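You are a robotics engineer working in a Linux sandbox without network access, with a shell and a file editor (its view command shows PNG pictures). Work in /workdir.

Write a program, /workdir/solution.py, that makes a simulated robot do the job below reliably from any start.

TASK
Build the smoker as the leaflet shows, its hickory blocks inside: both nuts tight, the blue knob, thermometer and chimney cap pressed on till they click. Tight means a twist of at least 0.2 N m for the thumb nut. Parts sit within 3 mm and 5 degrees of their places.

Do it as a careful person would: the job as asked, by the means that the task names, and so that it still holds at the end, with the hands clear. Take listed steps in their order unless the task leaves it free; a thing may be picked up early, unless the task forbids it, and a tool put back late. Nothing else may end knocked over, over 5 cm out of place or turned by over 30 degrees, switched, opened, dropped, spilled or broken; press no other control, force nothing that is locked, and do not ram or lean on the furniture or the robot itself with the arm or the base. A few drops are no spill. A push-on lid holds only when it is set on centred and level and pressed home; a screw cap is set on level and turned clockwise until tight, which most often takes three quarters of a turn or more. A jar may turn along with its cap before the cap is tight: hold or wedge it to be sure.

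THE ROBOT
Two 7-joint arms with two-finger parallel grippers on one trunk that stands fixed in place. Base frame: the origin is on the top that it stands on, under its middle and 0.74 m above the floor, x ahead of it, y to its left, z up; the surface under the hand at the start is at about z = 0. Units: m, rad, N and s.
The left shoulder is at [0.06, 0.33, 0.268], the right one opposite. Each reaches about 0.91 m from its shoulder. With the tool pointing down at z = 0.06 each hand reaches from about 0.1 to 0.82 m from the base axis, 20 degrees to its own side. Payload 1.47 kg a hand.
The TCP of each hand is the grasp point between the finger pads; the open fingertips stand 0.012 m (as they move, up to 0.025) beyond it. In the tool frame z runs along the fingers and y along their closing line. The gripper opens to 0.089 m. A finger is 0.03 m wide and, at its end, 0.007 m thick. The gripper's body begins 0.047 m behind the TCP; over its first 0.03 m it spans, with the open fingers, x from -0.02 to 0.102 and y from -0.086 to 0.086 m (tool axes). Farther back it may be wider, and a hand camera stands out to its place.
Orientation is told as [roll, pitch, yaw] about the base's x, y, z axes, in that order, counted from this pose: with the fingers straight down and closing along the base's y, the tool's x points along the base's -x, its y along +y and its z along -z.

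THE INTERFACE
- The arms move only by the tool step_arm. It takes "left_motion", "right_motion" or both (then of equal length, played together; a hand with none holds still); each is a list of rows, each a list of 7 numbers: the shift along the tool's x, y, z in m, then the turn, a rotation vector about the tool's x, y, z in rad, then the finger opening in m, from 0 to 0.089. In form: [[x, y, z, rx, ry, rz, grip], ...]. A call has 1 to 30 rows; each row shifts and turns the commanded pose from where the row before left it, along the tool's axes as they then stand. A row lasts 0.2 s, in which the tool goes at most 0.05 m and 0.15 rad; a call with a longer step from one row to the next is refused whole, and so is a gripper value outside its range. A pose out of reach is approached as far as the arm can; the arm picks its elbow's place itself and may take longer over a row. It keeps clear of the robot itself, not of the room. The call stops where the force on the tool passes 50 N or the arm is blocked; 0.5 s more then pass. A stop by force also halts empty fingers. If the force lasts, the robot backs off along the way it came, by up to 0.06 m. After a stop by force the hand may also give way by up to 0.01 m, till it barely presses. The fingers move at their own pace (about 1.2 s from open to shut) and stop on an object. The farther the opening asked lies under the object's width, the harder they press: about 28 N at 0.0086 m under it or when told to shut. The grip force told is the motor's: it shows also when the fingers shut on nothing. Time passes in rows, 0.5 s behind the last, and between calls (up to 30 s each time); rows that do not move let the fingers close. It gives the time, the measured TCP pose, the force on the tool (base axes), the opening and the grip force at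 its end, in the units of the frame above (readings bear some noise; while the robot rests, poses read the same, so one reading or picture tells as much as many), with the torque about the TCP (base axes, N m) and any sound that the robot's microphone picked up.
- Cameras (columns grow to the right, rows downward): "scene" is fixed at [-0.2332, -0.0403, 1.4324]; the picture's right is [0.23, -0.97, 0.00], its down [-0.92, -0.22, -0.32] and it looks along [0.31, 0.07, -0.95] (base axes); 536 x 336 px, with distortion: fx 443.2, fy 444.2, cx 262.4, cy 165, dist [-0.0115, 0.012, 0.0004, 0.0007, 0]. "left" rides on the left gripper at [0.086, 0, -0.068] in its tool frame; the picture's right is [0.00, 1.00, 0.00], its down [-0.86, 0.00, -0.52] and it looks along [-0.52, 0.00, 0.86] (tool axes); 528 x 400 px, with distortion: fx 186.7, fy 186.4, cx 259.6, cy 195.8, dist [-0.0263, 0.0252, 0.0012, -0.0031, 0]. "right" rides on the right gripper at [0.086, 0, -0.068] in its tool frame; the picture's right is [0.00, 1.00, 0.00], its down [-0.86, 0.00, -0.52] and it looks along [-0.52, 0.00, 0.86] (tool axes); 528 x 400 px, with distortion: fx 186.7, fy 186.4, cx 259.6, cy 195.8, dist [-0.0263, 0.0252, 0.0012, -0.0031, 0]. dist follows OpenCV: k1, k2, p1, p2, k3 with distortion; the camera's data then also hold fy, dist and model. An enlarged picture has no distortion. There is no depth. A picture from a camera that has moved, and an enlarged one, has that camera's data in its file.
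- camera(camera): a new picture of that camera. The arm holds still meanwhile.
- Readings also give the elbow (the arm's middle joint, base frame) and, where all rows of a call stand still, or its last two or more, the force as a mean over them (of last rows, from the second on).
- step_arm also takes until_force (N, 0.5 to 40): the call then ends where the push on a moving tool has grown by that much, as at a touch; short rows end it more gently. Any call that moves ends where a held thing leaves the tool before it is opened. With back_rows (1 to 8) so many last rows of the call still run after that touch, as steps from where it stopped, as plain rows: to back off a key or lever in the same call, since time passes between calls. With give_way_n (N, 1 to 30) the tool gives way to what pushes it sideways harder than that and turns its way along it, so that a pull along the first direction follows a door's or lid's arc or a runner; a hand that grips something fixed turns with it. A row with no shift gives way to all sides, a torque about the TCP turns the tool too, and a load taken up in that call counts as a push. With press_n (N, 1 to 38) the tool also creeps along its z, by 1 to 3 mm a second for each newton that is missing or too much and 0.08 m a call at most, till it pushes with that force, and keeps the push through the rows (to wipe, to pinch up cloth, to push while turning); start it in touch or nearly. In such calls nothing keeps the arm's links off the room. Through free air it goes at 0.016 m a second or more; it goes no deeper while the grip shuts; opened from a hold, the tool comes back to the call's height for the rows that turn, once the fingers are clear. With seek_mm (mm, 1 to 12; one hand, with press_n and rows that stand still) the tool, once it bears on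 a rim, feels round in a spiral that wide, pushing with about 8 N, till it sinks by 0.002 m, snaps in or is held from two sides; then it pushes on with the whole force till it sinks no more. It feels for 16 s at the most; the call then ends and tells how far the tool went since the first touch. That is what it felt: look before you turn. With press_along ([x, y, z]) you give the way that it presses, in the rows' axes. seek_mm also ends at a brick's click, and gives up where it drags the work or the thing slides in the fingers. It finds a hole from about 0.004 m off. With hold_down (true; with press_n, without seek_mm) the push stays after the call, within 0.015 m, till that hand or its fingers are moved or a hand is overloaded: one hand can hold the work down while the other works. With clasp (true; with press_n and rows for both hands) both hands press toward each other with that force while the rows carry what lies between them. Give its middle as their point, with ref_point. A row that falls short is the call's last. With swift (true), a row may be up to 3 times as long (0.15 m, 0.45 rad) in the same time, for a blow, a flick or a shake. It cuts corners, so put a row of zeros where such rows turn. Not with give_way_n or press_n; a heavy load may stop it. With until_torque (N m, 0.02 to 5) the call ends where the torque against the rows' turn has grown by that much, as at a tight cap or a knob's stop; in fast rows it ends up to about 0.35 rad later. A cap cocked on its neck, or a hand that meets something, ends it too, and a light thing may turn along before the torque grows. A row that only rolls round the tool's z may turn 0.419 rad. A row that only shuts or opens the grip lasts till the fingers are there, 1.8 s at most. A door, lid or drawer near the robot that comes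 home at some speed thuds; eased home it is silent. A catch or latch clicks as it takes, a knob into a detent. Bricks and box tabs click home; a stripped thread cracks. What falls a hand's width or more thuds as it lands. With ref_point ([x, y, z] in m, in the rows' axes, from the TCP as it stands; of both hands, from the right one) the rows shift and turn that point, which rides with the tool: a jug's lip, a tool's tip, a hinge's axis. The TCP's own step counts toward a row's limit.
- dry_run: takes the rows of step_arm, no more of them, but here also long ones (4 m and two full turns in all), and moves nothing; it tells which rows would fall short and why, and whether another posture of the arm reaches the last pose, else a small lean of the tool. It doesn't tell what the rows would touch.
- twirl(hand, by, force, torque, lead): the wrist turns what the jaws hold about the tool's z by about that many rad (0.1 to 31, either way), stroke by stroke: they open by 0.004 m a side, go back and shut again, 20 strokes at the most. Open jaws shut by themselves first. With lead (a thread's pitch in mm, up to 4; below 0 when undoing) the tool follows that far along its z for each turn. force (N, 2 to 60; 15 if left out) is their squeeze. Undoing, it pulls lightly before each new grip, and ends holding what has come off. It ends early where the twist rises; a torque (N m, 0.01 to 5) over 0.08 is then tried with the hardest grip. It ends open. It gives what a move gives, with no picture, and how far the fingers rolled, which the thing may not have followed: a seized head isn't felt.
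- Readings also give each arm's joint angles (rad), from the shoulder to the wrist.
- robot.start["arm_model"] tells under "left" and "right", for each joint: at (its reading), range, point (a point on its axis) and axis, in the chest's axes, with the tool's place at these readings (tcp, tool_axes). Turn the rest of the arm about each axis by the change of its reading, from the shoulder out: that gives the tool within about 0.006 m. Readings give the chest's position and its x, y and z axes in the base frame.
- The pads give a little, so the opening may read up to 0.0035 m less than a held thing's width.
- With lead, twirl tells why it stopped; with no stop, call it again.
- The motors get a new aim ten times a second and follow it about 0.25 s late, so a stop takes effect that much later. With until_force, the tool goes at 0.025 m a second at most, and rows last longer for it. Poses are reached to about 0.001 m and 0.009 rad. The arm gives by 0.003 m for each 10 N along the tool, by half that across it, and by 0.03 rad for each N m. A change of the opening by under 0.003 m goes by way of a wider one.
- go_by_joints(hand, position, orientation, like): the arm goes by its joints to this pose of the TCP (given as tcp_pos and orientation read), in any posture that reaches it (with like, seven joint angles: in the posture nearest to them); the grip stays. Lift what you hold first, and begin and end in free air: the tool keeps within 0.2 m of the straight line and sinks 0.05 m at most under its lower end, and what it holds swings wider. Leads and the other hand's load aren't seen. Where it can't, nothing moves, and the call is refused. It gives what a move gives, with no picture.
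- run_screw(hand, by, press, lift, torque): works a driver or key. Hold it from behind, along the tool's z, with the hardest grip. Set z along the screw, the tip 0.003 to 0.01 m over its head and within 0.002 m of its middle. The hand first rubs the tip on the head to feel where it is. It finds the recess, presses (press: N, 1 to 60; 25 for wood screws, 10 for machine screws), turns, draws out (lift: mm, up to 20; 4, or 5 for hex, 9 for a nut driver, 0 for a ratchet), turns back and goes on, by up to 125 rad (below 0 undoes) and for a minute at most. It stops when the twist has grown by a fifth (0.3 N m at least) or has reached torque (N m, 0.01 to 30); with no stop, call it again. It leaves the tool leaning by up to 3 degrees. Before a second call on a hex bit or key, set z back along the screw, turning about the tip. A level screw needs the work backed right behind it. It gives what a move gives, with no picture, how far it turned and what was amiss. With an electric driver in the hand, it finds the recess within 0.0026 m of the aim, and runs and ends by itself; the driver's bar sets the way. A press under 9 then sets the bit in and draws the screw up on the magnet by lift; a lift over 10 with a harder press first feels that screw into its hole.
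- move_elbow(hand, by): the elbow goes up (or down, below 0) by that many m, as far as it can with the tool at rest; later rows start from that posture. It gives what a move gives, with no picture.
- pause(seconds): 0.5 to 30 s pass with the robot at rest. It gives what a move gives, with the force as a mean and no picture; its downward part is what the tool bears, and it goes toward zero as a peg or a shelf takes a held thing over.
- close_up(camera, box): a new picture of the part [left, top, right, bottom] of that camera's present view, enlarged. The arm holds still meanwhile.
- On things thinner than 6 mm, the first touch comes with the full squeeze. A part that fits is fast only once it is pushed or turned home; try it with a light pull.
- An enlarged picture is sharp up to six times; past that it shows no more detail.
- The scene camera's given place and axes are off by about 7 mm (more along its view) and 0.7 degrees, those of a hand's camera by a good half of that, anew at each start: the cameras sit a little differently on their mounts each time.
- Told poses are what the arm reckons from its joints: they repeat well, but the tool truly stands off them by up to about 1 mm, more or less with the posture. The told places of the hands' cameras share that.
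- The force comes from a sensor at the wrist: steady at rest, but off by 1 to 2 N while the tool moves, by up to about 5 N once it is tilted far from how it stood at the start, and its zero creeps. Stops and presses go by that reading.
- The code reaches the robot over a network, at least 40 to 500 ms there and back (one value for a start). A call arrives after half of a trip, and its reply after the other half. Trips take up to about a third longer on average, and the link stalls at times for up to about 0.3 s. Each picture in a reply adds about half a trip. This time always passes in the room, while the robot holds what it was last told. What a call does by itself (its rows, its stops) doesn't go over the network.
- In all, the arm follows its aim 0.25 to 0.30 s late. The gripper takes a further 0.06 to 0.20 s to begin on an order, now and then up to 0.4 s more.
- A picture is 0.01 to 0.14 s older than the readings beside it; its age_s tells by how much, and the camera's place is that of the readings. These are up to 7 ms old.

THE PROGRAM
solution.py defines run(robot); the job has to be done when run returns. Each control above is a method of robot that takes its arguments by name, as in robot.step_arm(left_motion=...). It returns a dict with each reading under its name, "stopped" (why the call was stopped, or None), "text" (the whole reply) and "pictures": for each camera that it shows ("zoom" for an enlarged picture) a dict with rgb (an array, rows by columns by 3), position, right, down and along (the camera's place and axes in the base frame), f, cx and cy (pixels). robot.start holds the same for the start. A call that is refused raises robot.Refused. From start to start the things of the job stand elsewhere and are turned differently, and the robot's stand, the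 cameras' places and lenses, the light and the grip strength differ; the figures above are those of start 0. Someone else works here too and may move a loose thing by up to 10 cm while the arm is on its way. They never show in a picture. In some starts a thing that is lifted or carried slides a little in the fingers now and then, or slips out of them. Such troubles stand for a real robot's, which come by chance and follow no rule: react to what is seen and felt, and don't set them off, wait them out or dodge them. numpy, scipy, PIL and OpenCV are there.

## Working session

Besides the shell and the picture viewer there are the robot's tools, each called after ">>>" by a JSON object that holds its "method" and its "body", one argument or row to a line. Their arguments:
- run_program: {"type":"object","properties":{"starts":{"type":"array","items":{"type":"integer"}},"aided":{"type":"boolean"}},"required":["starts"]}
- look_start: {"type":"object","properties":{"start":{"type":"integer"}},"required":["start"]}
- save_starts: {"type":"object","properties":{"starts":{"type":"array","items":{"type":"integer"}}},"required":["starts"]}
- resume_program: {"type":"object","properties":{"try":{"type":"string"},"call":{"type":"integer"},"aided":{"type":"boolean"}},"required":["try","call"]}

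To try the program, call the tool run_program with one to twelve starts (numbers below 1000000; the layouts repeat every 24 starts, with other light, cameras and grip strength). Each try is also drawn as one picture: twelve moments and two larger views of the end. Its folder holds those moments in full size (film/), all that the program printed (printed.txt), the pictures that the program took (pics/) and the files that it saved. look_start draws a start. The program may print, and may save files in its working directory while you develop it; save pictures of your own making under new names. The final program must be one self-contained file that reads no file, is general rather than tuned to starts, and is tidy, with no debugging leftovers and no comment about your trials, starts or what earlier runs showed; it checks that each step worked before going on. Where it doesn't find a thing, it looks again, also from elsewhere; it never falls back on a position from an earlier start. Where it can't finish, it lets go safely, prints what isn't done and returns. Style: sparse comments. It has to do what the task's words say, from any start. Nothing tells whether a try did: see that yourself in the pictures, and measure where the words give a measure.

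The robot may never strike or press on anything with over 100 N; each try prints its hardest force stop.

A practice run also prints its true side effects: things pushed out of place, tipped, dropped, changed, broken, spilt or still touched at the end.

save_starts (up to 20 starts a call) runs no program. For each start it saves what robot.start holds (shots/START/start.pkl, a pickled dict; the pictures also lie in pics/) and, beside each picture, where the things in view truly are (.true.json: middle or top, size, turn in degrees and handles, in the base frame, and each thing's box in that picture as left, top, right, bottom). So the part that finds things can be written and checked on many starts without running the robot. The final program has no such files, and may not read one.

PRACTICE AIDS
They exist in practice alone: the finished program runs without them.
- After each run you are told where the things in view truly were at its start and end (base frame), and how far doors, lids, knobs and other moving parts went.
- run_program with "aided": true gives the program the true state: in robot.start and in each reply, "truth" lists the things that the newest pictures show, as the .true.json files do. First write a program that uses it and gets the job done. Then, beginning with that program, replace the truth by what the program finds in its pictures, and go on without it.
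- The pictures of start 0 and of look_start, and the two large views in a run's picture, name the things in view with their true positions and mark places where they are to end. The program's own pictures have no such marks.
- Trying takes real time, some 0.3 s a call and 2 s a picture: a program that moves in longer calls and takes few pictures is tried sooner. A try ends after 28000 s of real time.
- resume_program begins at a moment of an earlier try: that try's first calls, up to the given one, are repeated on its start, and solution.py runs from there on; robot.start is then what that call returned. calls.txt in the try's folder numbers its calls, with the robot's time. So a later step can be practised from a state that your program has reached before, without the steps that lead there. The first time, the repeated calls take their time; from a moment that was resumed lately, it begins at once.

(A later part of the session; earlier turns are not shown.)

```bash
cd /workdir; dev/lg 022_start67 11 99 210 | grep -v 'fit[0-9]*_\(load\|smoker\)\|twirl\|^ search'
```

```text
 STEP 11
 PLAN spacer [0.081, 0.122] right lean 0 w 0.018 direct 1.281 2.184
 fit001_measure_spacer [-0.74 -0.23 0. -0. -0. 0. ] sup 0.864 col 0.015
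 gripped 17.6 [ 0.2 -0.2 0.1]
 REFUSED right it found no way there; nothing moved from [ 81.8 121.9 110.2 -3.4 4.2 -2971. ] to [ 114.5 50.6 110. 235.5 878.8 -487.5] [[1.42, 0.11, 0.1, 2.28, -0.01, 0.75, 1.36], [-0.62, -0.44, -0.0, 2.2, 0.0,
 EV dropped [114.4 50.2 92.3]
 TROUBLE the spacer slipped out of the fingers [] [114.4 50.2 92.3]
 route room 0.144 0.144 1.119 3
 route room 0.143 0.143 1.075 2
 fallen 1.06 (-93 137 9) 90 | 1.03 (58 55 9) 90 | 1.02 (-91 160 9) 90 | 0.97 (-83 156 10) 0 | 0.76 (-68 154 10) 0 | 0.76 (241 54 109) 90
 route room -1.24 -1.24 11.815 2
 NOTE ['stops so far: 1', 'stopped (left hand): the arm was blocked (arm near the other arm); the commanded pose is now the measured one']
 not reached right [-0.09 0.14 0.09] stopped (left hand): the arm was blocked (arm near the other arm); the commanded pose is now the measured one
 route room -1.496 -1.496 27.629 3
 REFUSED right it found no way there; nothing moved from [ 254.7 -27.2 305.3 -387.3 332.5 1682.2] to [-101.9 142.6 305.3 -586.1 157. 2560.6] [[1.11, -0.09, 0.05, 1.91, -0.23, 1.71, 2.6], [-0.8, 0.0, -0.14, 1.78
 REFUSED right it found no way there; nothing moved from [ 110.8 100.7 354.4 -483.5 255.3 2127. ] to [-101.9 142.6 305.3 -586.1 157. 2560.6] [[1.55, 0.17, 0.05, 1.46, -0.26, 1.88, 2.55], [-0.8, 0.0, -0.14, 1.78
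 not reached right [-0.1 0.14 0.1 ] None
 CLOSE close004_spacer [-93. 137.4 9. ] tilt 90.0 sup 0.0 hue inf 0 [(90, 0), (90, 0), (90, 0), (90, 0), (0, 0), (0, 0), (90, 0), (90, 0), (90, 0), (90, 0)]
 route room 0.321 0.321 0.629 3
 route room 0.132 0.132 1.363 3
 route room 0.132 0.132 1.044 3
 CLOSE close005_spacer [58.1 54.6 9.7] tilt 90.02 sup 0.811 hue 0.002 3 [(90, 80), (90, 80), (90, 80), (90, 80)]
 PLAN spacer [0.048, 0.055] right lean 37 w 0.018 RELAY 0.254 0.476
 fit006_measure_spacer [ 0.48 0. 0.14 -0. -1.77 0. ] sup 0.794 col 0.032
 gripped 16.4 [-0.4 0.4 0.2]
 REFUSED right it found no way there; nothing moved from [ 74.1 54. 120.1 13.6 647.9 -45.7] to [ 78.5 71.4 120.3 -840.6 -234.3 -2504.5] [[1.11, 0.04, 0.11, 2.39, 0.72, 1.06, -2.34], [-0.8, 0.0, -0.14, 1.78, -0.
 touch 5 [ 0.1 0.3 0.6 -3.4 -2.6 0.5] [-0.5 0.4 0.4] ['stops so far: 1', ': F']
 route room -0.593 -0.593 5.603 3
 route room -0.593 -0.593 4.847 2
 fallen 1.53 (64 63 10) 0 | 0.88 (-85 153 10) 0 | 0.85 (62 64 9) 90 | 0.72 (-89 156 9) 90
 route room 0.313 0.313 0.934 3
 CLOSE close010_spacer [64.2 62.7 11.1] tilt 0.082 sup 0.802 hue 0.07 3 [(0, 82), (0, 82), (84, -5), (88, -10), (95, -5), (90, -6)]
 PLAN spacer [0.064, 0.063] right lean 0 w 0.018 direct 0.104 2.184
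 route room 0.313 0.313 0.758 3
 fit011_measure_spacer [0.67 0.24 0. 0. 0. 0. ] sup 0.82 col 0.186
 gripped 16.4 [0.2 0.5 0.4]
 touch 5 [-0.62 -0.05 0.26 -0.27 -0.42 -0.75] [-0.4 0. 0.7] ['stops so far: 1', ': F']
 fit015_measure_spacer [-0.18 -0.05 0. 0. 0. 0. ] sup 0.825 col 0.075
 STEP 12
 PLAN spacer [0.082, 0.217] left lean -30 w 0.018 direct 0.614 2.327
 fit016_measure_spacer [ 0.94 -1.38 -0. -0. 0. 0. ] sup 0.85 col 0.02
 gripped 17.6 [-0.5 0.1 0.4]
 EV dropped [327.8 -13.9 225.1]
 TROUBLE the spacer slipped out of the fingers ['stops so far: 1'] [327.8 -13.9 225.1]
 CLOSE close020_spacer [325.1 -9.5 142.5] tilt 0.485 sup 0.203 hue 3.918 3 [(1, -18), (3, -18), (2, -23), (3, -18), (0, -20), (0, -16), (2, -18), (3, -18)]
 fallen 1.49 (314 -50 132) 0 | 1.19 (228 45 110) 0 | 1.11 (224 48 109) 90 | 0.92 (227 -21 132) 0 | 0.91 (358 -29 132) 0 | 0.86 (242 39 132) 0
 CLOSE close022_spacer [314.2 -49.9 133.1] tilt 0.117 sup 0.863 hue 0.165 3 [(0, 94), (0, 94), (91, -7), (91, -10), (89, 1), (91, -7)]
 PLAN spacer [0.314, -0.05] right lean 0 w 0.018 direct 1.43 2.188
 fit023_measure_spacer [ 0.04 0.08 -0. -0.08 -0.07 -0. ] sup 0.857 col 0.152
 gripped 18.0 [ 0. -0.4 0.2]
 touch 5 [ 0.3 0.3 1.4 3.5 -1.2 2.9] [ 0. -0.1 0.4] ['stops so far: 1', ': F']
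 fit027_measure_spacer [ 0.4 -0.54 0. 0. 0. 0. ] sup 0.876 col 0.079
 STEP 13
 PLAN bar [0.301, -0.249] left lean 0 w 0.022 direct 0.134 0.092
 fit028_measure_bar [ 1.2 -0.3 0. 0. 0. -4.8] sup 0.772 col 0.048
 gripped 22.0 [-0.3 0. 0.3]
 EV dropped [321.5 34.9 218.4]
 TROUBLE the bar slipped out of the fingers ['stops so far: 1'] [321.5 34.9 218.4]
 CLOSE close032_bar [323.6 32.3 171. ] tilt 26.944 sup 0.83 hue 0.04 3 [(10, 10), (5, -3), (4, -2), (12, 0), (5, 27), (27, 236), (27, 236), (27, 236)]
 PLAN bar [0.321, 0.033] right lean 0 w 0.022 direct 0.093 0.083
 fit033_measure_bar [-0.3 0.2 0.1 0.2 1.6 -3.1] sup 0.753 col 0.006
 gripped 22.0 [0.6 0. 0.3]
 touch 5 [-0.1 0.1 2.1 5.1 -1.8 1.2] [ 0.1 -0.3 0.5] ['stops so far: 1', ': F']
 fit037_measure_bar [ 0.79 -0.58 0. 0. 0. 0.32] sup 0.7 col 0.037
 STEP 14
 PLAN nut [0.168, 0.067] right lean 0 w 0.026 direct 0.018 1.286
 fit038_measure_nut [1.19 0.97 0. 0. 0. 0. ] sup 0.782 col 0.015
 gripped 24.8 [0.2 0. 0.3]
 NOTE ['heard: thud', 'stops so far: 1']
 EV dropped [167.1 37.9 129.7]
 TROUBLE the nut slipped out of the fingers ['stops so far: 1'] [167.1 37.9 129.7]
 fallen 1.28 (112 132 8) 180 | 1.26 (113 131 8) 0 | 1.22 (-5 23 13) 90 | 1.03 (-4 11 13) 90 | 1.00 (-8 40 13) 90 | 0.72 (355 -31 129) 180
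 CLOSE close041_nut [113. 131.5 8.4] tilt 179.403 sup 0.629 hue 0.003 3 [(179, 89), (174, 46), (1, 73), (1, 72)]
 PLAN nut [0.113, 0.132] left lean -37 w 0.026 RELAY 0.007 0.711
 fit042_measure_nut [ 0.31 1.28 0.01 -0.12 -0.35 -0. ] sup 0.663 col 0.001
 gripped 0.0 [ 0.2 -1.6 2.9]
 TROUBLE the fingers missed the nut ['stops so far: 1'] [113.1 113.9 33. ]
 fallen 1.38 (111 139 8) 180 | 1.38 (112 139 8) 0 | 0.99 (253 27 28) 90 | 0.97 (249 39 13) 90 | 0.95 (254 42 135) 90 | 0.87 (234 50 28) 90
 CLOSE close044_nut [111.4 138.9 8.7] tilt 179.628 sup 0.589 hue 0.003 3 [(180, 78), (179, 77), (2, 66), (2, 66)]
 PLAN nut [0.111, 0.139] right lean -37 w 0.026 RELAY 0.077 0.247
 fit045_measure_nut [ 0.01 -0.01 0. -0.27 0.43 0. ] sup 0.61 col 0.009
 NOTE ['stops so far: 1', ': the held thing left the tool; the commanded pose is now the measured one']
 gripped 0.0 [-0.7 0.2 0.1]
 TROUBLE the fingers missed the nut ['stops so far: 1', ': the held thing left the tool; the commanded pose is now the measured one'] [118.6 124.3 31.5]
 fallen 1.36 (111 152 8) 180 | 1.35 (112 152 8) 0 | 1.06 (249 45 135) 90 | 1.05 (250 40 28) 90 | 0.98 (250 32 28) 90 | 0.96 (249 41 113) 90
 REFUSED right it found no way there; nothing moved from [ 460.2 -330. 319.9 3.1 -3.1 -3140. ] to [ 111.1 152.2 154.7 0. 0. 2094.4] [[0.01, -0.27, -0.01, 2.06, -0.0, 1.35, 0.0], [0.0, -0.44, -0.0, 2.2, 0.0, 1.3
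 REFUSED right it found no way there; nothing moved from [ 396.6 -28. 281.6 2.6 -0.7 2620. ] to [ 111.1 152.2 154.7 0. 0. 2094.4] [[0.68, -0.09, 0.05, 1.98, 0.0, 1.25, 1.25], [0.0, -0.44, -0.0, 2.2, 0.0, 1.38, 
 not reached right [0.11 0.15 0.09] None
 CLOSE close047_nut [112.2 151.8 5. ] tilt 178.899 sup 0.674 hue 0.0 1 [(179, 31), (179, 31), (1, 25), (1, 25)]
 PLAN nut [0.112, 0.152] left lean 37 w 0.026 RELAY 0.663 0.562
 fit048_measure_nut [-0.39 -0.15 0.01 -0.01 -0.1 -0. ] sup 0.691 col 0.001
 gripped 0.0 [ 1.6 -0.6 3.6]
 TROUBLE the fingers missed the nut ['stops so far: 1'] [128.4 151.4 32.2]
 fallen 1.48 (102 153 8) 0 | 1.39 (101 153 8) 180 | 1.09 (250 49 135) 90 | 1.03 (250 45 113) 90 | 1.03 (250 42 28) 90 | 0.98 (250 39 13) 90
 CLOSE close050_nut [101.8 152.6 4.3] tilt 1.242 sup 0.649 hue 0.001 3 [(3, 31), (1, 66), (180, 72), (180, 72)]
 PLAN nut [0.144, -0.033] right lean 0 w 0.026 direct 0.001 1.286
 fit051_measure_nut [0.24 0.35 0. 0. 0. 0. ] sup 0.802 col 0.013
 gripped 26.8 [ 0. -0.4 -0.4]
 touch 5 [-0.4 0.4 13.8 -2.2 1.2 -4. ] [-0.9 -0.8 -0.1] ['stops so far: 1', ': F']
 seek [ 2.8 -0.7 6.7 8.8 14.8 8.4] [ 0.3 -0.8 0.9] ['the right tool went since the first touch: [-0.0006, -0.0032, -0.0007]', 'stops so far: 1', ': it sank and bears again, or is held from two sides; the comman
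 touch 5 [-1.2 -0. 6.8 -0. 2. 1. ] [0.6 0.9 0.2] ['stops so far: 1', ': F']
 STEP 15
 PLAN nut [0.102, 0.152] right lean 0 w 0.026 direct 2.204 1.318
 REFUSED right it found no way there; nothing moved from [ 317.4 65.9 252.7 -7.3 -57.4 2272.2] to [ 101.1 154.5 104.7 7.2 -30.6 -2879.1] [[0.53, -0.05, 0.45, 2.03, 0.02, 1.11, 1.84], [0.0, -0.26, -0.0, 2.05, 0.
 REFUSED right it found no way there; nothing moved from [ 217.3 129.9 221.3 36. -30.2 2837.4] to [ 101.1 154.5 104.7 7.2 -30.6 -2879.1] [[1.2, 0.05, 0.03, 2.01, 0.03, 1.07, 1.52], [0.0, -0.26, -0.0, 2.05, 0.0,
 TROUBLE the right arm found no way ['stops so far: 1'] [217.3 129.9 221.3]
 PLAN nut [0.102, 0.153] right lean 0 w 0.026 direct 4.137 1.318
 REFUSED right it found no way there; nothing moved from [ 460.2 -330.5 319.9 -1.6 3.1 -3140. ] to [102.1 152.7 179.2 0. 0. 261.8] [[0.0, -0.27, -0.0, 2.05, 0.0, 1.36, -0.0], [-0.0, -0.44, 0.0, 2.2, 0.0, 1.38, 
 REFUSED right it found no way there; nothing moved from [ 391.7 -27.9 293. -0.2 3.1 -1442. ] to [102.1 152.7 179.2 0. 0. 261.8] [[0.69, -0.1, 0.04, 1.97, 0.01, 1.28, -0.97], [-0.0, -0.44, 0.0, 2.2, 0.0, 1.38, 
 TROUBLE the right arm found no way ['stops so far: 1'] [391.7 -27.9 293. ]
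 fallen 1.38 (102 153 8) 0 | 1.30 (101 153 8) 180 | 1.15 (249 50 135) 90 | 1.12 (253 28 28) 90 | 1.09 (250 45 113) 90 | 1.05 (253 41 28) 90
 CLOSE close058_nut [102.1 152.8 8.2] tilt 179.234 sup 0.646 hue 0.002 3 [(3, 25), (1, 73), (179, 81), (178, 70)]
 PLAN nut [0.102, 0.153] left lean -37 w 0.026 RELAY 0.006 0.27
 fit059_measure_nut [-0.19 0.83 0.01 -1.14 -1.75 0. ] sup 0.707 col 0.001
 NOTE ['stops so far: 1', ': the held thing left the tool; the commanded pose is now the measured one']
 gripped 0.0 [ 0.5 -1.1 0.4]
 TROUBLE the fingers missed the nut ['stops so far: 1', ': the held thing left the tool; the commanded pose is now the measured one'] [101.1 135.3 33. ]
 fallen 1.39 (103 160 8) 0 | 1.36 (102 160 8) 180 | 1.16 (250 48 113) 90 | 1.09 (253 41 28) 90 | 1.08 (249 50 135) 90 | 1.08 (253 28 28) 90
 CLOSE close061_nut [102.3 160. 7.5] tilt 179.222 sup 0.624 hue 0.002 3 [(10, 36), (1, 61), (179, 73), (179, 71)]
 PLAN nut [0.102, 0.16] left lean 46 w 0.026 RELAY 1.089 0.09
 fit062_measure_nut [ 0.39 0.4 0.01 -0.91 -0.13 0. ] sup 0.641 col 0.001
 gripped 0.0 [ 0.5 -1. 0.2]
 TROUBLE the fingers missed the nut ['stops so far: 1'] [120.2 170.4 30.4]
 fallen 1.47 (97 155 8) 0 | 1.36 (96 155 8) 180 | 1.15 (252 41 28) 90 | 1.13 (252 28 28) 90 | 1.05 (249 52 135) 90 | 1.02 (252 39 76) 90
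 CLOSE close064_nut [ 96.5 154.9 7.9] tilt 179.47 sup 0.603 hue 0.003 3 [(3, 20), (0, 59), (179, 72), (179, 67)]
 PLAN nut [0.096, 0.155] left lean 46 w 0.026 RELAY 2.868 0.09
 route room -0.673 -0.673 28.165 2
 fit065_measure_nut [-1.31 0.14 0. 0.1 -0.41 -0. ] sup 0.684 col 0.004
 gripped 0.0 [-0.2 -1. -0.3]
 TROUBLE the fingers missed the nut ['stops so far: 1'] [ 74.8 155.3 30.4]
 route room -0.545 -0.545 12.743 2
 fallen 1.51 (103 154 8) 0 | 1.37 (102 154 8) 180 | 1.23 (252 28 28) 90 | 1.23 (252 41 28) 90 | 1.10 (249 50 135) 90 | 1.08 (252 41 31) 90
 CLOSE close067_nut [102.6 153.3 8.2] tilt 178.746 sup 0.602 hue 0.002 3 [(8, 40), (4, 47), (179, 73), (174, 55)]
 PLAN nut [0.103, 0.153] left lean -20 w 0.026 RELAY 2.83 1.908
 fit068_measure_nut [ 0.24 -0.74 -0.01 0.64 -0.47 -0. ] sup 0.659 col 0.002
 gripped 25.2 [ 0.3 -0.7 0.2]
 route room 0.09 0.09 1.174 2
 REFUSED left it found no way there; nothing moved from [ 108.9 150.9 116.2 459.9 -124.2 2578.7] to [ 135.5 -67.1 116.3 1214.1 327.6 -2368. ] [[0.01, -0.26, -0.01, 2.05, -0.0, 1.36, 0.0], [1.03, -0.62, 0.06, 2.
 touch 5 [-1. -0.4 0.6 -2.1 -0.9 -1.5] [-0.4 -0.8 1. ] ['stops so far: 1', ': F']
 route room -0.159 -0.159 1.956 3
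 fallen 1.19 (150 -59 13) 90 | 0.86 (-13 -41 13) 90 | 0.83 (2 -43 13) 90 | 0.80 (154 -57 8) 0 | 0.79 (152 -57 8) 180 | 0.73 (344 125 28) 90
 CLOSE close072_nut [151. -59.1 13.6] tilt 90.143 sup 0.741 hue 0.001 3 [(90, 84), (90, 84), (6, -3), (8, -3), (176, -19), (172, -12), (90, 50), (81, 25)]
 GAVE UP no hand can set the nut upright
```

```bash
cd /workdir && wc -l src/*.py dev/hooks.py && cat src/a_base.py src/c_parts.py
```

```text
   95 src/a_base.py
  138 src/b_shape.py
  157 src/c_parts.py
  181 src/d_view.py
  160 src/e_find.py
  208 src/f_arm.py
  226 src/g_table.py
  546 src/h_job.py
   90 dev/hooks.py
 1801 total
"""Builds the tabletop smoker of the leaflet with two arms and their hand cameras."""
from copy import copy
from functools import lru_cache
from itertools import product

import cv2
import numpy as np
from scipy import fft, ndimage
from scipy.optimize import least_squares
from scipy.spatial.transform import Rotation

MM = 0.001
PI = np.pi
PIXEL_SHIFT = 0.5
WIDEST = 0.089
DOWN = np.diag([-1.0, 1, -1, 1])
UPRIGHT = np.eye(4)


class Trouble(Exception):
    """A step did not come off."""


class SmokerMoved(Trouble):
    pass


# ---------------------------------------------------------------- poses

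def pose(x=0.0, y=0.0, z=0.0, yaw=0.0):
    c, s = np.cos(yaw), np.sin(yaw)
    return np.array([[c, -s, 0, x], [s, c, 0, y], [0, 0, 1, z], [0, 0, 0, 1.0]])


def twist(v):
    """The pose of a shift v[:3] and a rotation vector v[3:6]."""
    T = pose(*v[:3])
    T[:3, :3] = cv2.Rodrigues(np.array(v[3:6], float))[0]
    return T


def untwist(T):
    return np.r_[T[:3, 3], Rotation.from_matrix(T[:3, :3]).as_rotvec()]


def inv(T):
    out = np.eye(4)
    out[:3, :3] = T[:3, :3].T
    out[:3, 3] = -T[:3, :3].T @ T[:3, 3]
    return out


def apply(T, points):
    return np.asarray(points) @ T[:3, :3].T + T[:3, 3]


def raised(T, dz):
    return pose(z=dz) @ T


def at_height(T, z):
    return raised(T, z - T[2, 3])


def levelled(T, z):
    return pose(*T[:2, 3], z, yaw_of(T))


def backed(T, distance):
    return T @ pose(z=-distance)


def yaw_of(T):
    return np.arctan2(T[1, 0], T[0, 0])


def tilt_of(T):
    return np.arccos(np.clip(T[2, 2], -1, 1))


def wrap(angle, period=2 * PI):
    return (angle + period / 2) % period - period / 2


def cheapest(options):
    return min(options, key=lambda option: option[0])


def norm(v):
    return np.linalg.norm(v, axis=-1)


def apart(A, B):
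    return norm(A[:2, 3] - B[:2, 3])



# ---------------------------------------------------------------- the kit

def firebox_shape():
    s = Shape().tray(179.6, 124.7, 2.7, 10, 47).walls(176, 122, 7, 10, 40).solid(176, 121, 0, 14.3)
    s.walls(134.6, 64.5, 3.5, 14, 20).rect(134.6, 64.5, 20)
    return s.box(40, 43, 10, 20.3, y=-84).barrel(8, 20, 30, y=-88).barrel(6, 30, 32.5, y=-88).ring(6, 32.5, y=-88)


def pan_shape():
    s = Shape(3).tray(124, 54, 2.8, 0, 18).solid(124, 54, 0, 4)
    for x in (-30.3, 0, 30.3):
        s.solid(2.5, 50, 0, 14, x).line([x - 1.25, -24, 14], [x - 1.25, 24, 14])
        s.line([x + 1.25, -24, 14], [x + 1.25, 24, 14])
    return s


def body_shape():
    s = Shape().tray(172, 116.8, 2.9, 0, 70)
    for side in (-1, 1):
        s.solid(166, 8, 46, 50, y=side * 51.5).line([-83, side * 47.5, 50], [83, side * 47.5, 50])
        s.solid(12, 111, 15, 18.5, x=side * 77).line([side * 71, -28, 18.5], [side * 71, 28, 18.5])
    return s


def grate_shape():
    s = Shape(3).tray(80, 108, 4, 0, 4).box(4, 31, 4, 24)
    for x in np.arange(-2, 3) * 12.1:
        s.solid(3, 100, 0.5, 2, x).line([x - 1.6, -50, 2], [x - 1.6, 50, 2]).line([x + 1.6, -50, 2], [x + 1.6, 50, 2])
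    return s


def lid_shape():
    s = Shape(3).box(180.3, 125.1, 0, 18)
    for x in (-35, 35):
        s.barrel(8, 18, 62, x).barrel(6, 62, 65, x).ring(8, 18, x).ring(6, 65, x)
    s.barrel(21, 18, 29, 64, 36).barrel(17, 29, 33.3, 64, 36).ring(21, 18, 64, 36).ring(14.8, 33.3, 64, 36)
    return s.barrel(8, 18, 25, -60, -36).barrel(6, 25, 27, -60, -36).ring(8, 18, -60, -36)


class Grip:
    """A way to hold a part (mm): its width there, and how low the fingertips may come on it."""

    def __init__(self, width, floor, yaw=0.0, x=0, y=0, cost=0.0):
        self.width, self.cost = width * MM, cost
        self.T = pose(x * MM, y * MM, floor * MM, yaw)

    def tool(self, lean):
        """The tool's pose on the part, leaning about the closing line."""
        middle = 8 * MM
        tip = (middle - 15 * MM * abs(np.sin(lean))) / np.cos(lean)
        return self.T @ twist([0, 0, middle, 0, lean, 0]) @ DOWN @ pose(z=tip - tip_depth(self.width))


class Kind:
    """A kind of part.

    period: the turn that maps it onto itself, 0 if it is round; level: the height of its outline;
    colour: the tones of its top less those of the table.
    """

    def __init__(self, name, count, period, level, colour, shape, *grips):
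        self.name, self.count, self.period, self.level = name, count, period, level * MM
        self.colour, self.shape, self.grips = np.array(colour), shape, grips
        self.radius = norm(shape.points[:, :2]).max()
        self.large = self.radius > 0.05
        self.turns = [pose(yaw=yaw) for yaw in np.arange(0, 2 * PI - 0.01, period or PI / 12)]
        grid = np.mgrid[-0.8:0.8:9j, -0.8:0.8:9j].reshape(2, -1).T * shape.points[:, :2].max(0)
        grid = np.vstack([grid, shape.boxes.mean(1)[:, :2]])
        tops = shape.heights(grid)
        self.face = np.c_[grid, tops][tops > 0]
        self.middle = np.array([0, 0, shape.top() / 2])
        shape.round = not period

    def rests(self):
        """The poses in which the part can come to lie; only upright for those that the hands cannot turn over."""
        rests, skin = [UPRIGHT], self.shape.skin()
        for axis in np.eye(3)[:0 if self.radius > 0.03 else 1 if self.shape.round else 2]:
            poses = [twist([0, 0, 0, *axis * angle]) @ pose(*-self.middle) for angle in np.linspace(0, PI, 91)]
            heights = np.array([-apply(T, skin)[:, 2].min() for T in poses])
            stable = np.flatnonzero(heights == ndimage.minimum_filter1d(heights, 5))
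            rests += [raised(poses[k], heights[k]) for k in stable if k and (k < 90 or self not in (BLOCK, SPACER))]
        return rests

    def outline(self, rest):
        """The edges by which the part is sought from above, and their directions."""
        points, tangents = self.shape.points, self.shape.tangents
        chosen = (abs(points[:, 2] - self.level) < 1.5 * MM) & (tangents[:, 2] == 0)
        if rest is not UPRIGHT:
            points, tangents = self.shape.edges_from(apply(inv(rest), [0, 0, 1]))
            chosen = abs(tangents @ rest[2, :3]) < 0.8
        return apply(rest, points[chosen]), tangents[chosen] @ rest[:3, :3].T


FIREBOX = Kind("firebox", 1, 2 * PI, 47, (-0.52, -0.22, -0.34), firebox_shape())
BODY = Kind("body", 1, PI, 70, (-0.22, 0.48, -0.03), body_shape(),
            Grip(3, 28, PI / 2, x=84.5), Grip(3, 28, -PI / 2, x=84.5),
            Grip(3, 57.5, 0, y=57, cost=6), Grip(3, 57.5, PI, y=57, cost=6))
LID = Kind("lid", 1, 2 * PI, 18, (-0.38, 0.74, 0.06), lid_shape(), Grip(78, 22, PI / 2), Grip(78, 22, -PI / 2))
DRIP_PAN = Kind("drip pan", 1, PI, 18, (0.19, -0.21, -0.36),
                Shape(3).tray(162, 56, 2.8, 0, 18).solid(162, 56, 0, 3.8).box(39, 3.6, 3.8, 29), Grip(3.6, 8))
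WOOD_PAN = Kind("wood pan", 1, PI, 18, (0.02, -0.24, -0.41), pan_shape(),
                Grip(54, 8), Grip(54, 8, x=40, cost=5), Grip(54, 8, x=-40, cost=5), Grip(2.8, 6, PI / 2, cost=10))
GRATE = Kind("grate", 2, PI, 3, (0.11, -0.18, -0.29), grate_shape(), Grip(4, 7, PI / 2))
BAR = Kind("bar", 1, PI, 12, (-0.2, 0.13, 0.08),
           Shape(2).box(95.8, 21.6, 0, 12).ring(9.7, 12, -35).ring(9.7, 12, 35), Grip(22, 2.5))
PIPE = Kind("pipe", 1, 0, 55, (-0.17, -0.14, -0.26),
            Shape(2).drum(29, 4, 55).ring(22.4, 55).drum(36, 0, 4), Grip(29, 28))
THERMOMETER = Kind("thermometer", 1, 0, 20, (0.54, -0.23, -0.35),
                   Shape(2).drum(37.3, 9, 20.6).barrel(26, 0, 9).ring(26, 0).ring(8.6, 0), Grip(38, 6))
CAP = Kind("cap", 1, 0, 21, (-0.5, -0.25, -0.4),
           Shape(2).drum(42, 19.3, 21.3).drum(32, 7, 19.3).barrel(21, 2, 7).solid(8, 8, 21, 30), Grip(42, 10))
KNOB = Kind("knob", 1, 0, 20, (-0.17, -0.65, -1.05),
            Shape(2).barrel(25.6, 0, 18).barrel(22, 18, 19.7).ring(25.6, 0).ring(24.4, 19.6).ring(8.6, 0),
            Grip(26, 4))
NUT = Kind("nut", 2, 0, 15, (-0.54, -0.22, -0.39),
           Shape(2).drum(26.4, 4, 15).ring(8.6, 15).barrel(18, 0, 4).ring(18, 0).ring(8.6, 0), Grip(26.3, 3.5))
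SPACER = Kind("spacer", 2, 0, 20, (0.11, -0.19, -0.33),
              Shape(2).drum(18, 0, 20.3).ring(9, 20.3).ring(9, 0), Grip(18, 4))
BLOCK = Kind("block", 4, PI, 27, (-0.02, 0.06, 0.06), Shape(2).box(24, 43.4, 1, 27),
             Grip(44, 16.5), Grip(24, 16.5, PI / 2))
KIT = [FIREBOX, BODY, LID, DRIP_PAN, WOOD_PAN, GRATE, BAR, PIPE, THERMOMETER, CAP, KNOB, NUT, SPACER, BLOCK]


class Step:
    """A step of the leaflet: a part, the part that it goes on, its seat there (mm) and how it is made fast.

    caught: a part that comes to rest lower than this over its seat has found its way in.
    """

    def __init__(self, kind, base, x, y, z, fastening=None, caught=2.8):
        self.kind, self.base, self.seat = kind, base, pose(x * MM, y * MM, z * MM)
        self.fastening, self.caught = fastening, caught * MM

    def holds(self, T, seat):
        """Whether a part at this pose is down in its seat, which then keeps it in place."""
        turn = abs(wrap(yaw_of(T) - yaw_of(seat), self.kind.period)) if self.kind.period else 0
        height = T[2, 3] - seat[2, 3] + 0.5 * tilt_of(T) * self.kind.radius
        return -5 * MM < height < self.caught and apart(T, seat) < 10 * MM and max(turn, tilt_of(T)) < 0.15


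STEPS = [
    Step(KNOB, FIREBOX, 0, -88, 20, "click", 7.5),
    Step(WOOD_PAN, FIREBOX, 0, 0, 14),
    *(Step(BLOCK, WOOD_PAN, x, 0, 4) for x in (-45.4, -15.15, 15.15, 45.4)),
    Step(BODY, FIREBOX, 0, 0, 40),
    Step(DRIP_PAN, BODY, 0, 0, 18.5),
    *(Step(GRATE, BODY, x, 0, 50) for x in (-42.25, 42.25)),
    Step(LID, BODY, 0, 0, 63.5),
    *(Step(SPACER, LID, x, 0, 18) for x in (-35, 35)),
    Step(BAR, LID, 0, 0, 38),
    *(Step(NUT, LID, x, 0, 50, "thread", 10.5) for x in (-35, 35)),
    Step(THERMOMETER, LID, -60, -36, 18, "click", 6.2),
    Step(PIPE, LID, 64, 36, 18),
    Step(CAP, PIPE, 0, 0, 48, "click", 5.5),
]
```

```bash
cd /workdir && cat src/g_table.py
```

```text
# ---------------------------------------------------------------- what stands where

class Table:
    """The parts, the robot's own pillars, and hills that stand in for everything that is not bare table."""

    LOW, HIGH, CELL = np.array([-0.12, -0.96]), np.array([0.78, 0.96]), 6 * MM

    def __init__(self, arms):
        self.fixtures = [MAST] + [(PILLAR, pose(*arm.chain.shoulder[:2])) for arm in arms]
        self.loose, self.smoker = [], []
        cells = np.indices(np.rint((self.HIGH - self.LOW) / self.CELL).astype(int))
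        self.spots = self.LOW + (np.moveaxis(cells, 0, -1) + 0.5) * self.CELL
        self.hills = np.where(self.spots[..., 0] > 0.62, 0.3, 0.1)
        self.bare, self.elbow_room = np.zeros(self.hills.size, bool), np.zeros(self.hills.shape)

    def solids(self, but=None):
        return [(thing.shape, thing.T) for thing in self.loose + self.smoker if thing is not but]

    def whole(self, base):
        """The shape of the smoker as far as it is built, in the frame of one of its parts."""
        whole = Shape()
        for part in self.smoker:
            whole.add(part.shape, apply(inv(base.T), part.T[:3, 3]))
        return whole

    def move_smoker(self, move):
        for part in self.smoker:
            part.T = move @ part.T

    def missing(self):
        known = [thing.kind for thing in self.loose + self.smoker]
        return [kind for kind in KIT if known.count(kind) < kind.count]

    def bears(self, thing):
        """Whether the thing lies on the table, with bare top on most sides."""
        turn = np.arange(16) * PI / 8
        around = thing.middle() * [1, 1, 0] + (thing.kind.radius + 0.015) * np.c_[np.cos(turn), np.sin(turn), 0 * turn]
        return (self.over_hills(around) > -0.12).mean() > 0.6

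    def enter(self, sightings):
        """Takes in the surest sightings; a sure one replaces what was thought to lie there."""
        fresh = []
        for score, new in 2 * sorted(sightings, key=lambda sighting: -sighting[0]):
            if score < 0.76 or not self.bears(new) or any(new.meets(other) for other in fresh + self.smoker):
                continue
            others = [old for old in self.loose if not new.meets(old)]
            wanted = sum(other.kind is new.kind for other in others + self.smoker) < new.kind.count
            if wanted and (score > 1 or others == self.loose):
                self.loose = others
                (self.smoker if new.kind is FIREBOX else self.loose).append(new)
                fresh.append(new)

    def fallen(self, kind, views, low, high):
        """How a fallen part may lie in these bounds, on the table or on another part; the likeliest first."""
        parts, charts = self.loose + self.smoker, [Chart(views, low, high)]
        for part in parts:
            place, radius = part.T[:2, 3], part.kind.radius
            if part.kind.large and (np.clip(place, low, high) == place).all():
                floor = part.T[2, 3] + np.median(part.kind.face[:, 2])
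                charts.append(Chart(views, place - radius, place + radius, floor))
        found = [sighting for chart in charts for rest in kind.rests() for sighting in chart.sightings(kind, rest)]
        alike = [part for part in parts if part.kind is kind or not (part.kind.large or kind.large)]
        found = [(score, new) for score, new in found if score > 0.55 and self.bears(new)
                 and self.hidden(new, new.T, new.middle() + [0, 0, 1]) < 0.5
                 and all(part.shape.gaps(apply(inv(part.T), [new.middle()]))[0] > 3 * MM for part in alike)]
        log_fallen(found)  #D
        return [new for _, new in sorted(found, key=lambda sighting: -sighting[0])]

    def map_out(self, views):
        points = np.c_[self.spots.reshape(-1, 2), np.zeros(self.hills.size)]
        for view in views:
            tones = view.tones(view.project(points)[0].reshape(*self.hills.shape, 2)).reshape(-1, 3)
            self.bare |= view.shows(points) & (norm((tones - view.wood)[:, 1:]) < 0.1)
        for shape, T in self.solids() + self.fixtures:
            self.bare |= shape.gaps(apply(inv(T), points)) < 12 * MM
        patches, _ = ndimage.label(ndimage.median_filter(self.bare.reshape(self.hills.shape), 5))
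        bare = patches == np.argmax(np.bincount(patches.ravel())[1:]) + 1
        depth = ndimage.distance_transform_edt(~bare, sampling=(1, 2.5)) * self.CELL
        self.hills = np.where(bare, 0, np.minimum(0.05 + 2 * depth, 0.3))
        self.elbow_room = ndimage.distance_transform_edt(bare) * self.CELL

    def over_hills(self, points):
        cells = np.clip(((points[:, :2] - self.LOW) / self.CELL).astype(int), 0, np.array(self.hills.shape) - 1)
        hills = self.hills[tuple(cells.T)]
        return np.where(hills > 0, points[:, 2] - hills, 1)

    def gaps(self, points, but=None, enough=0.05):
        """Each point's distance from the parts, and from the margin that the robot keeps around itself."""
        gaps = np.full(len(points), enough)
        for solids, margin in ((self.solids(but), 0), (self.fixtures, 0.015)):
            for shape, T in solids:
                near = norm(points[:, :2] - T[:2, 3]) < shape.reach() + enough + margin
                near &= points[:, 2] < T[2, 3] + shape.top() + enough + margin
                if near.any():
                    gaps[near] = np.minimum(gaps[near], shape.gaps(apply(inv(T), points[near])) - margin)
        return gaps

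    def hidden(self, thing, T, eye):
        """The share of a part at this pose that other things hide from an eye."""
        points = apply(T, thing.shape.points[::5])
        hidden = np.zeros(len(points), bool)
        for shape, place in self.solids(thing) + self.fixtures:
            if apart(place, T) < shape.reach() + 0.12:
                hidden |= shape.hides(apply(inv(place), points), apply(inv(place), eye), MM)
        return hidden.mean()

    def free_spots(self, thing):
        spots = self.spots[::5, ::5][self.elbow_room[::5, ::5] > thing.kind.radius + 0.02]
        room = thing.kind.radius + 0.025
        return spots[self.gaps(np.c_[spots, np.zeros(len(spots))], thing, room) >= room]


class Carry:
    """Who takes a part how, from which of its like poses to which."""

    def __init__(self, arm, grip, lean):
        self.arm, self.grip, self.lean, self.tool = arm, grip, lean, grip.tool(lean)
        self.cost = grip.cost + abs(lean) * 3 + lean ** 2 * 12
        self.opening = grip.width + 5 * MM
        self.source = self.target = None

    def strain(self, table, thing, T):
        """How awkward it is to have the hand on the part at this pose."""
        tool, chain = T @ self.tool, self.arm.chain
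        q = chain.solve(tool)
        if q is None or chain.solve(backed(raised(tool, 0.03), 0.07)) is None:
            return np.inf
        hand = gripper(round(self.opening / MM))[1]
        points = apply(tool, hand)
        other_shoulder = chain.shoulder[:2] * [1, -1]
        room = min(norm(points[points[:, 2] > 0.11, :2] - other_shoulder).min(initial=1) - 0.125,
                   norm(chain.bones(q)[:15, :2] - other_shoulder).min() - 0.175)
        if room < 0 or points[hand[:, 2] < -0.03, 2].min() < 6 * MM:
            return np.inf
        if tool[2, 2] > -0.99:
            points = np.vstack([points, *(apply(backed(tool, back), hand[::3]) for back in (0.035, 0.07))])
        gap = table.gaps(points, thing, 12 * MM).min() / MM
        into_hills = -table.over_hills(np.vstack([points, chain.underside(q)])).min()
        setbacks = sum(8 - 6 * min(norm(untwist(inv(failed) @ tool)[3:]), 1)
                       for failed in self.arm.setbacks if apart(failed, tool) < 0.07)
        hidden = table.hidden(thing, T, apply(tool, MOUNT[:3, 3]))
        return (setbacks + 8 * hidden ** 2 + (12 - gap) ** 2 / 30 + 8 * max(1.5 - gap, 0) + 0.1 * abs(q[6])
                + np.clip(into_hills / 0.01, 0, 20) + 8 * max(0.25 - chain.room(q), 0) + 30 * max(0.07 - room, 0))

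    def widen(self, table, thing, T):
        """Chooses the opening: as wide as the neighbours of the part allow."""
        for spare in (10, 8, 6, 4.5):
            self.opening = self.grip.width + spare * MM
            if table.gaps(apply(T @ self.tool, gripper(round(self.opening / MM))[1]), thing).min() > 2 * MM:
                break
        return self.opening

    def easiest(self, table, thing, T, turns=None):
        return cheapest((self.strain(table, thing, T @ turn), T @ turn) for turn in turns or thing.kind.turns)


ALL_ROUND = [pose(yaw=yaw) for yaw in np.arange(12) * PI / 6]


def handy_spots(table, thing, arms):
    return sorted(table.free_spots(thing), key=lambda spot: 0.3 * norm(spot - thing.T[:2, 3]) + sum(
        abs(norm(spot - arm.chain.shoulder[:2]) - 0.4) for arm in arms))


def plan(table, arms, thing, seat, upright):
    """The easiest carry to the seat, or else to a free spot from which the seat can be reached; and which it is."""
    if thing.tipped():
        return plan_righting(table, arms, thing), False
    picks, places, best = [], [], (np.inf, None)
    for lean in np.radians([0, 10, -10, 20, -20, 30, -30, 40, -40, 50, -50]):
        for carry in (Carry(arm, grip, lean) for arm in arms for grip in thing.kind.grips):
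            if carry.cost > best[0]:
                continue
            pick, carry.source = carry.easiest(table, thing, thing.T)
            place, carry.target = (np.inf, None) if upright and lean else carry.easiest(table, thing, seat)
            picks.append((carry.cost + pick, carry))
            places.append((carry.cost + place, carry))
            best = cheapest([best, (carry.cost + pick + place, carry)])
    (pick, first), (place, second) = cheapest(picks), cheapest(places)
    if pick + place + 4 < best[0]:
        for spot in handy_spots(table, thing, (first.arm, second.arm))[:12]:
            down, T = first.easiest(table, thing, pose(*spot), ALL_ROUND)
            if down + second.easiest(table, thing, T)[0] < 3:
                first.target = T
                return first, False
    if best[0] > 60:
        raise Trouble(f"no hand can get at the {thing.kind.name}")
    return best[1], True


def plan_righting(table, arms, thing):
    """A carry that takes a tipped part with the hand leaning one way, and sets it down leaning the other way."""
    skin, middle, top = thing.shape.skin(), thing.middle(), thing.T[:3, 2]
    floor = max(apply(thing.T, skin)[:, 2].min() + 2 * MM, middle[2] - 11 * MM, 2 * MM)
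    roll, picks = min(tilt_of(thing.T), 1.3), []
    for heading in ALL_ROUND if top[2] < -0.97 else [pose(yaw=np.arctan2(top[1], top[0]))]:
        lying = inv(pose(*middle[:2]) @ heading) @ thing.T
        rolled = twist([0, 0, 0, 0, -roll, 0]) @ raised(lying, -middle[2])
        rolled = raised(rolled, -apply(rolled, skin)[:, 2].min())
        across = np.ptp(apply(lying, skin)[:, 1])
        width = cheapest((abs(grip.width - across), grip.width) for grip in thing.kind.grips)[1]
        for arm, side, more in product(arms, (1, -1), (-0.3, -0.15, 0, 0.15, 0.3)):
            carry = Carry(arm, Grip(width / MM, floor / MM, np.arccos(side)), side * (roll / 2 + more))
            carry.tool, carry.source = inv(lying) @ carry.tool, thing.T
            picks.append((carry.strain(table, thing, thing.T) + 10 * more ** 2, carry, rolled))
    for strain, carry, rolled in sorted(picks, key=lambda pick: pick[0])[:12]:
        for spot in handy_spots(table, thing, [carry.arm])[:40:4] if strain < 60 else []:
            places = (pose(*spot) @ turn @ rolled for turn in ALL_ROUND)
            down, carry.target = cheapest((carry.strain(table, thing, T), T) for T in places)
            if down < 2:
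                return carry
    raise Trouble(f"no hand can set the {thing.kind.name} upright")


def viewpoints(table, arms, thing):
    """An arm and poses of its tool, the easiest first, from which its camera sees a part well."""
    over = Grip(30, 55 + 0.5 * thing.kind.radius / MM)
    stand_in, options = Thing(thing.kind, pose(*thing.middle())), []
    for arm, lean, turn in product(arms, (0, 0.45, -0.45), ALL_ROUND):
        carry, T = Carry(arm, over, lean), stand_in.T @ turn
        options.append((carry.cost + carry.strain(table, stand_in, T), arm, T @ carry.tool))
    options.sort(key=lambda option: option[0])
    best = options[0][1]
    return best, [T for strain, arm, T in options if arm is best and strain < 15]
```

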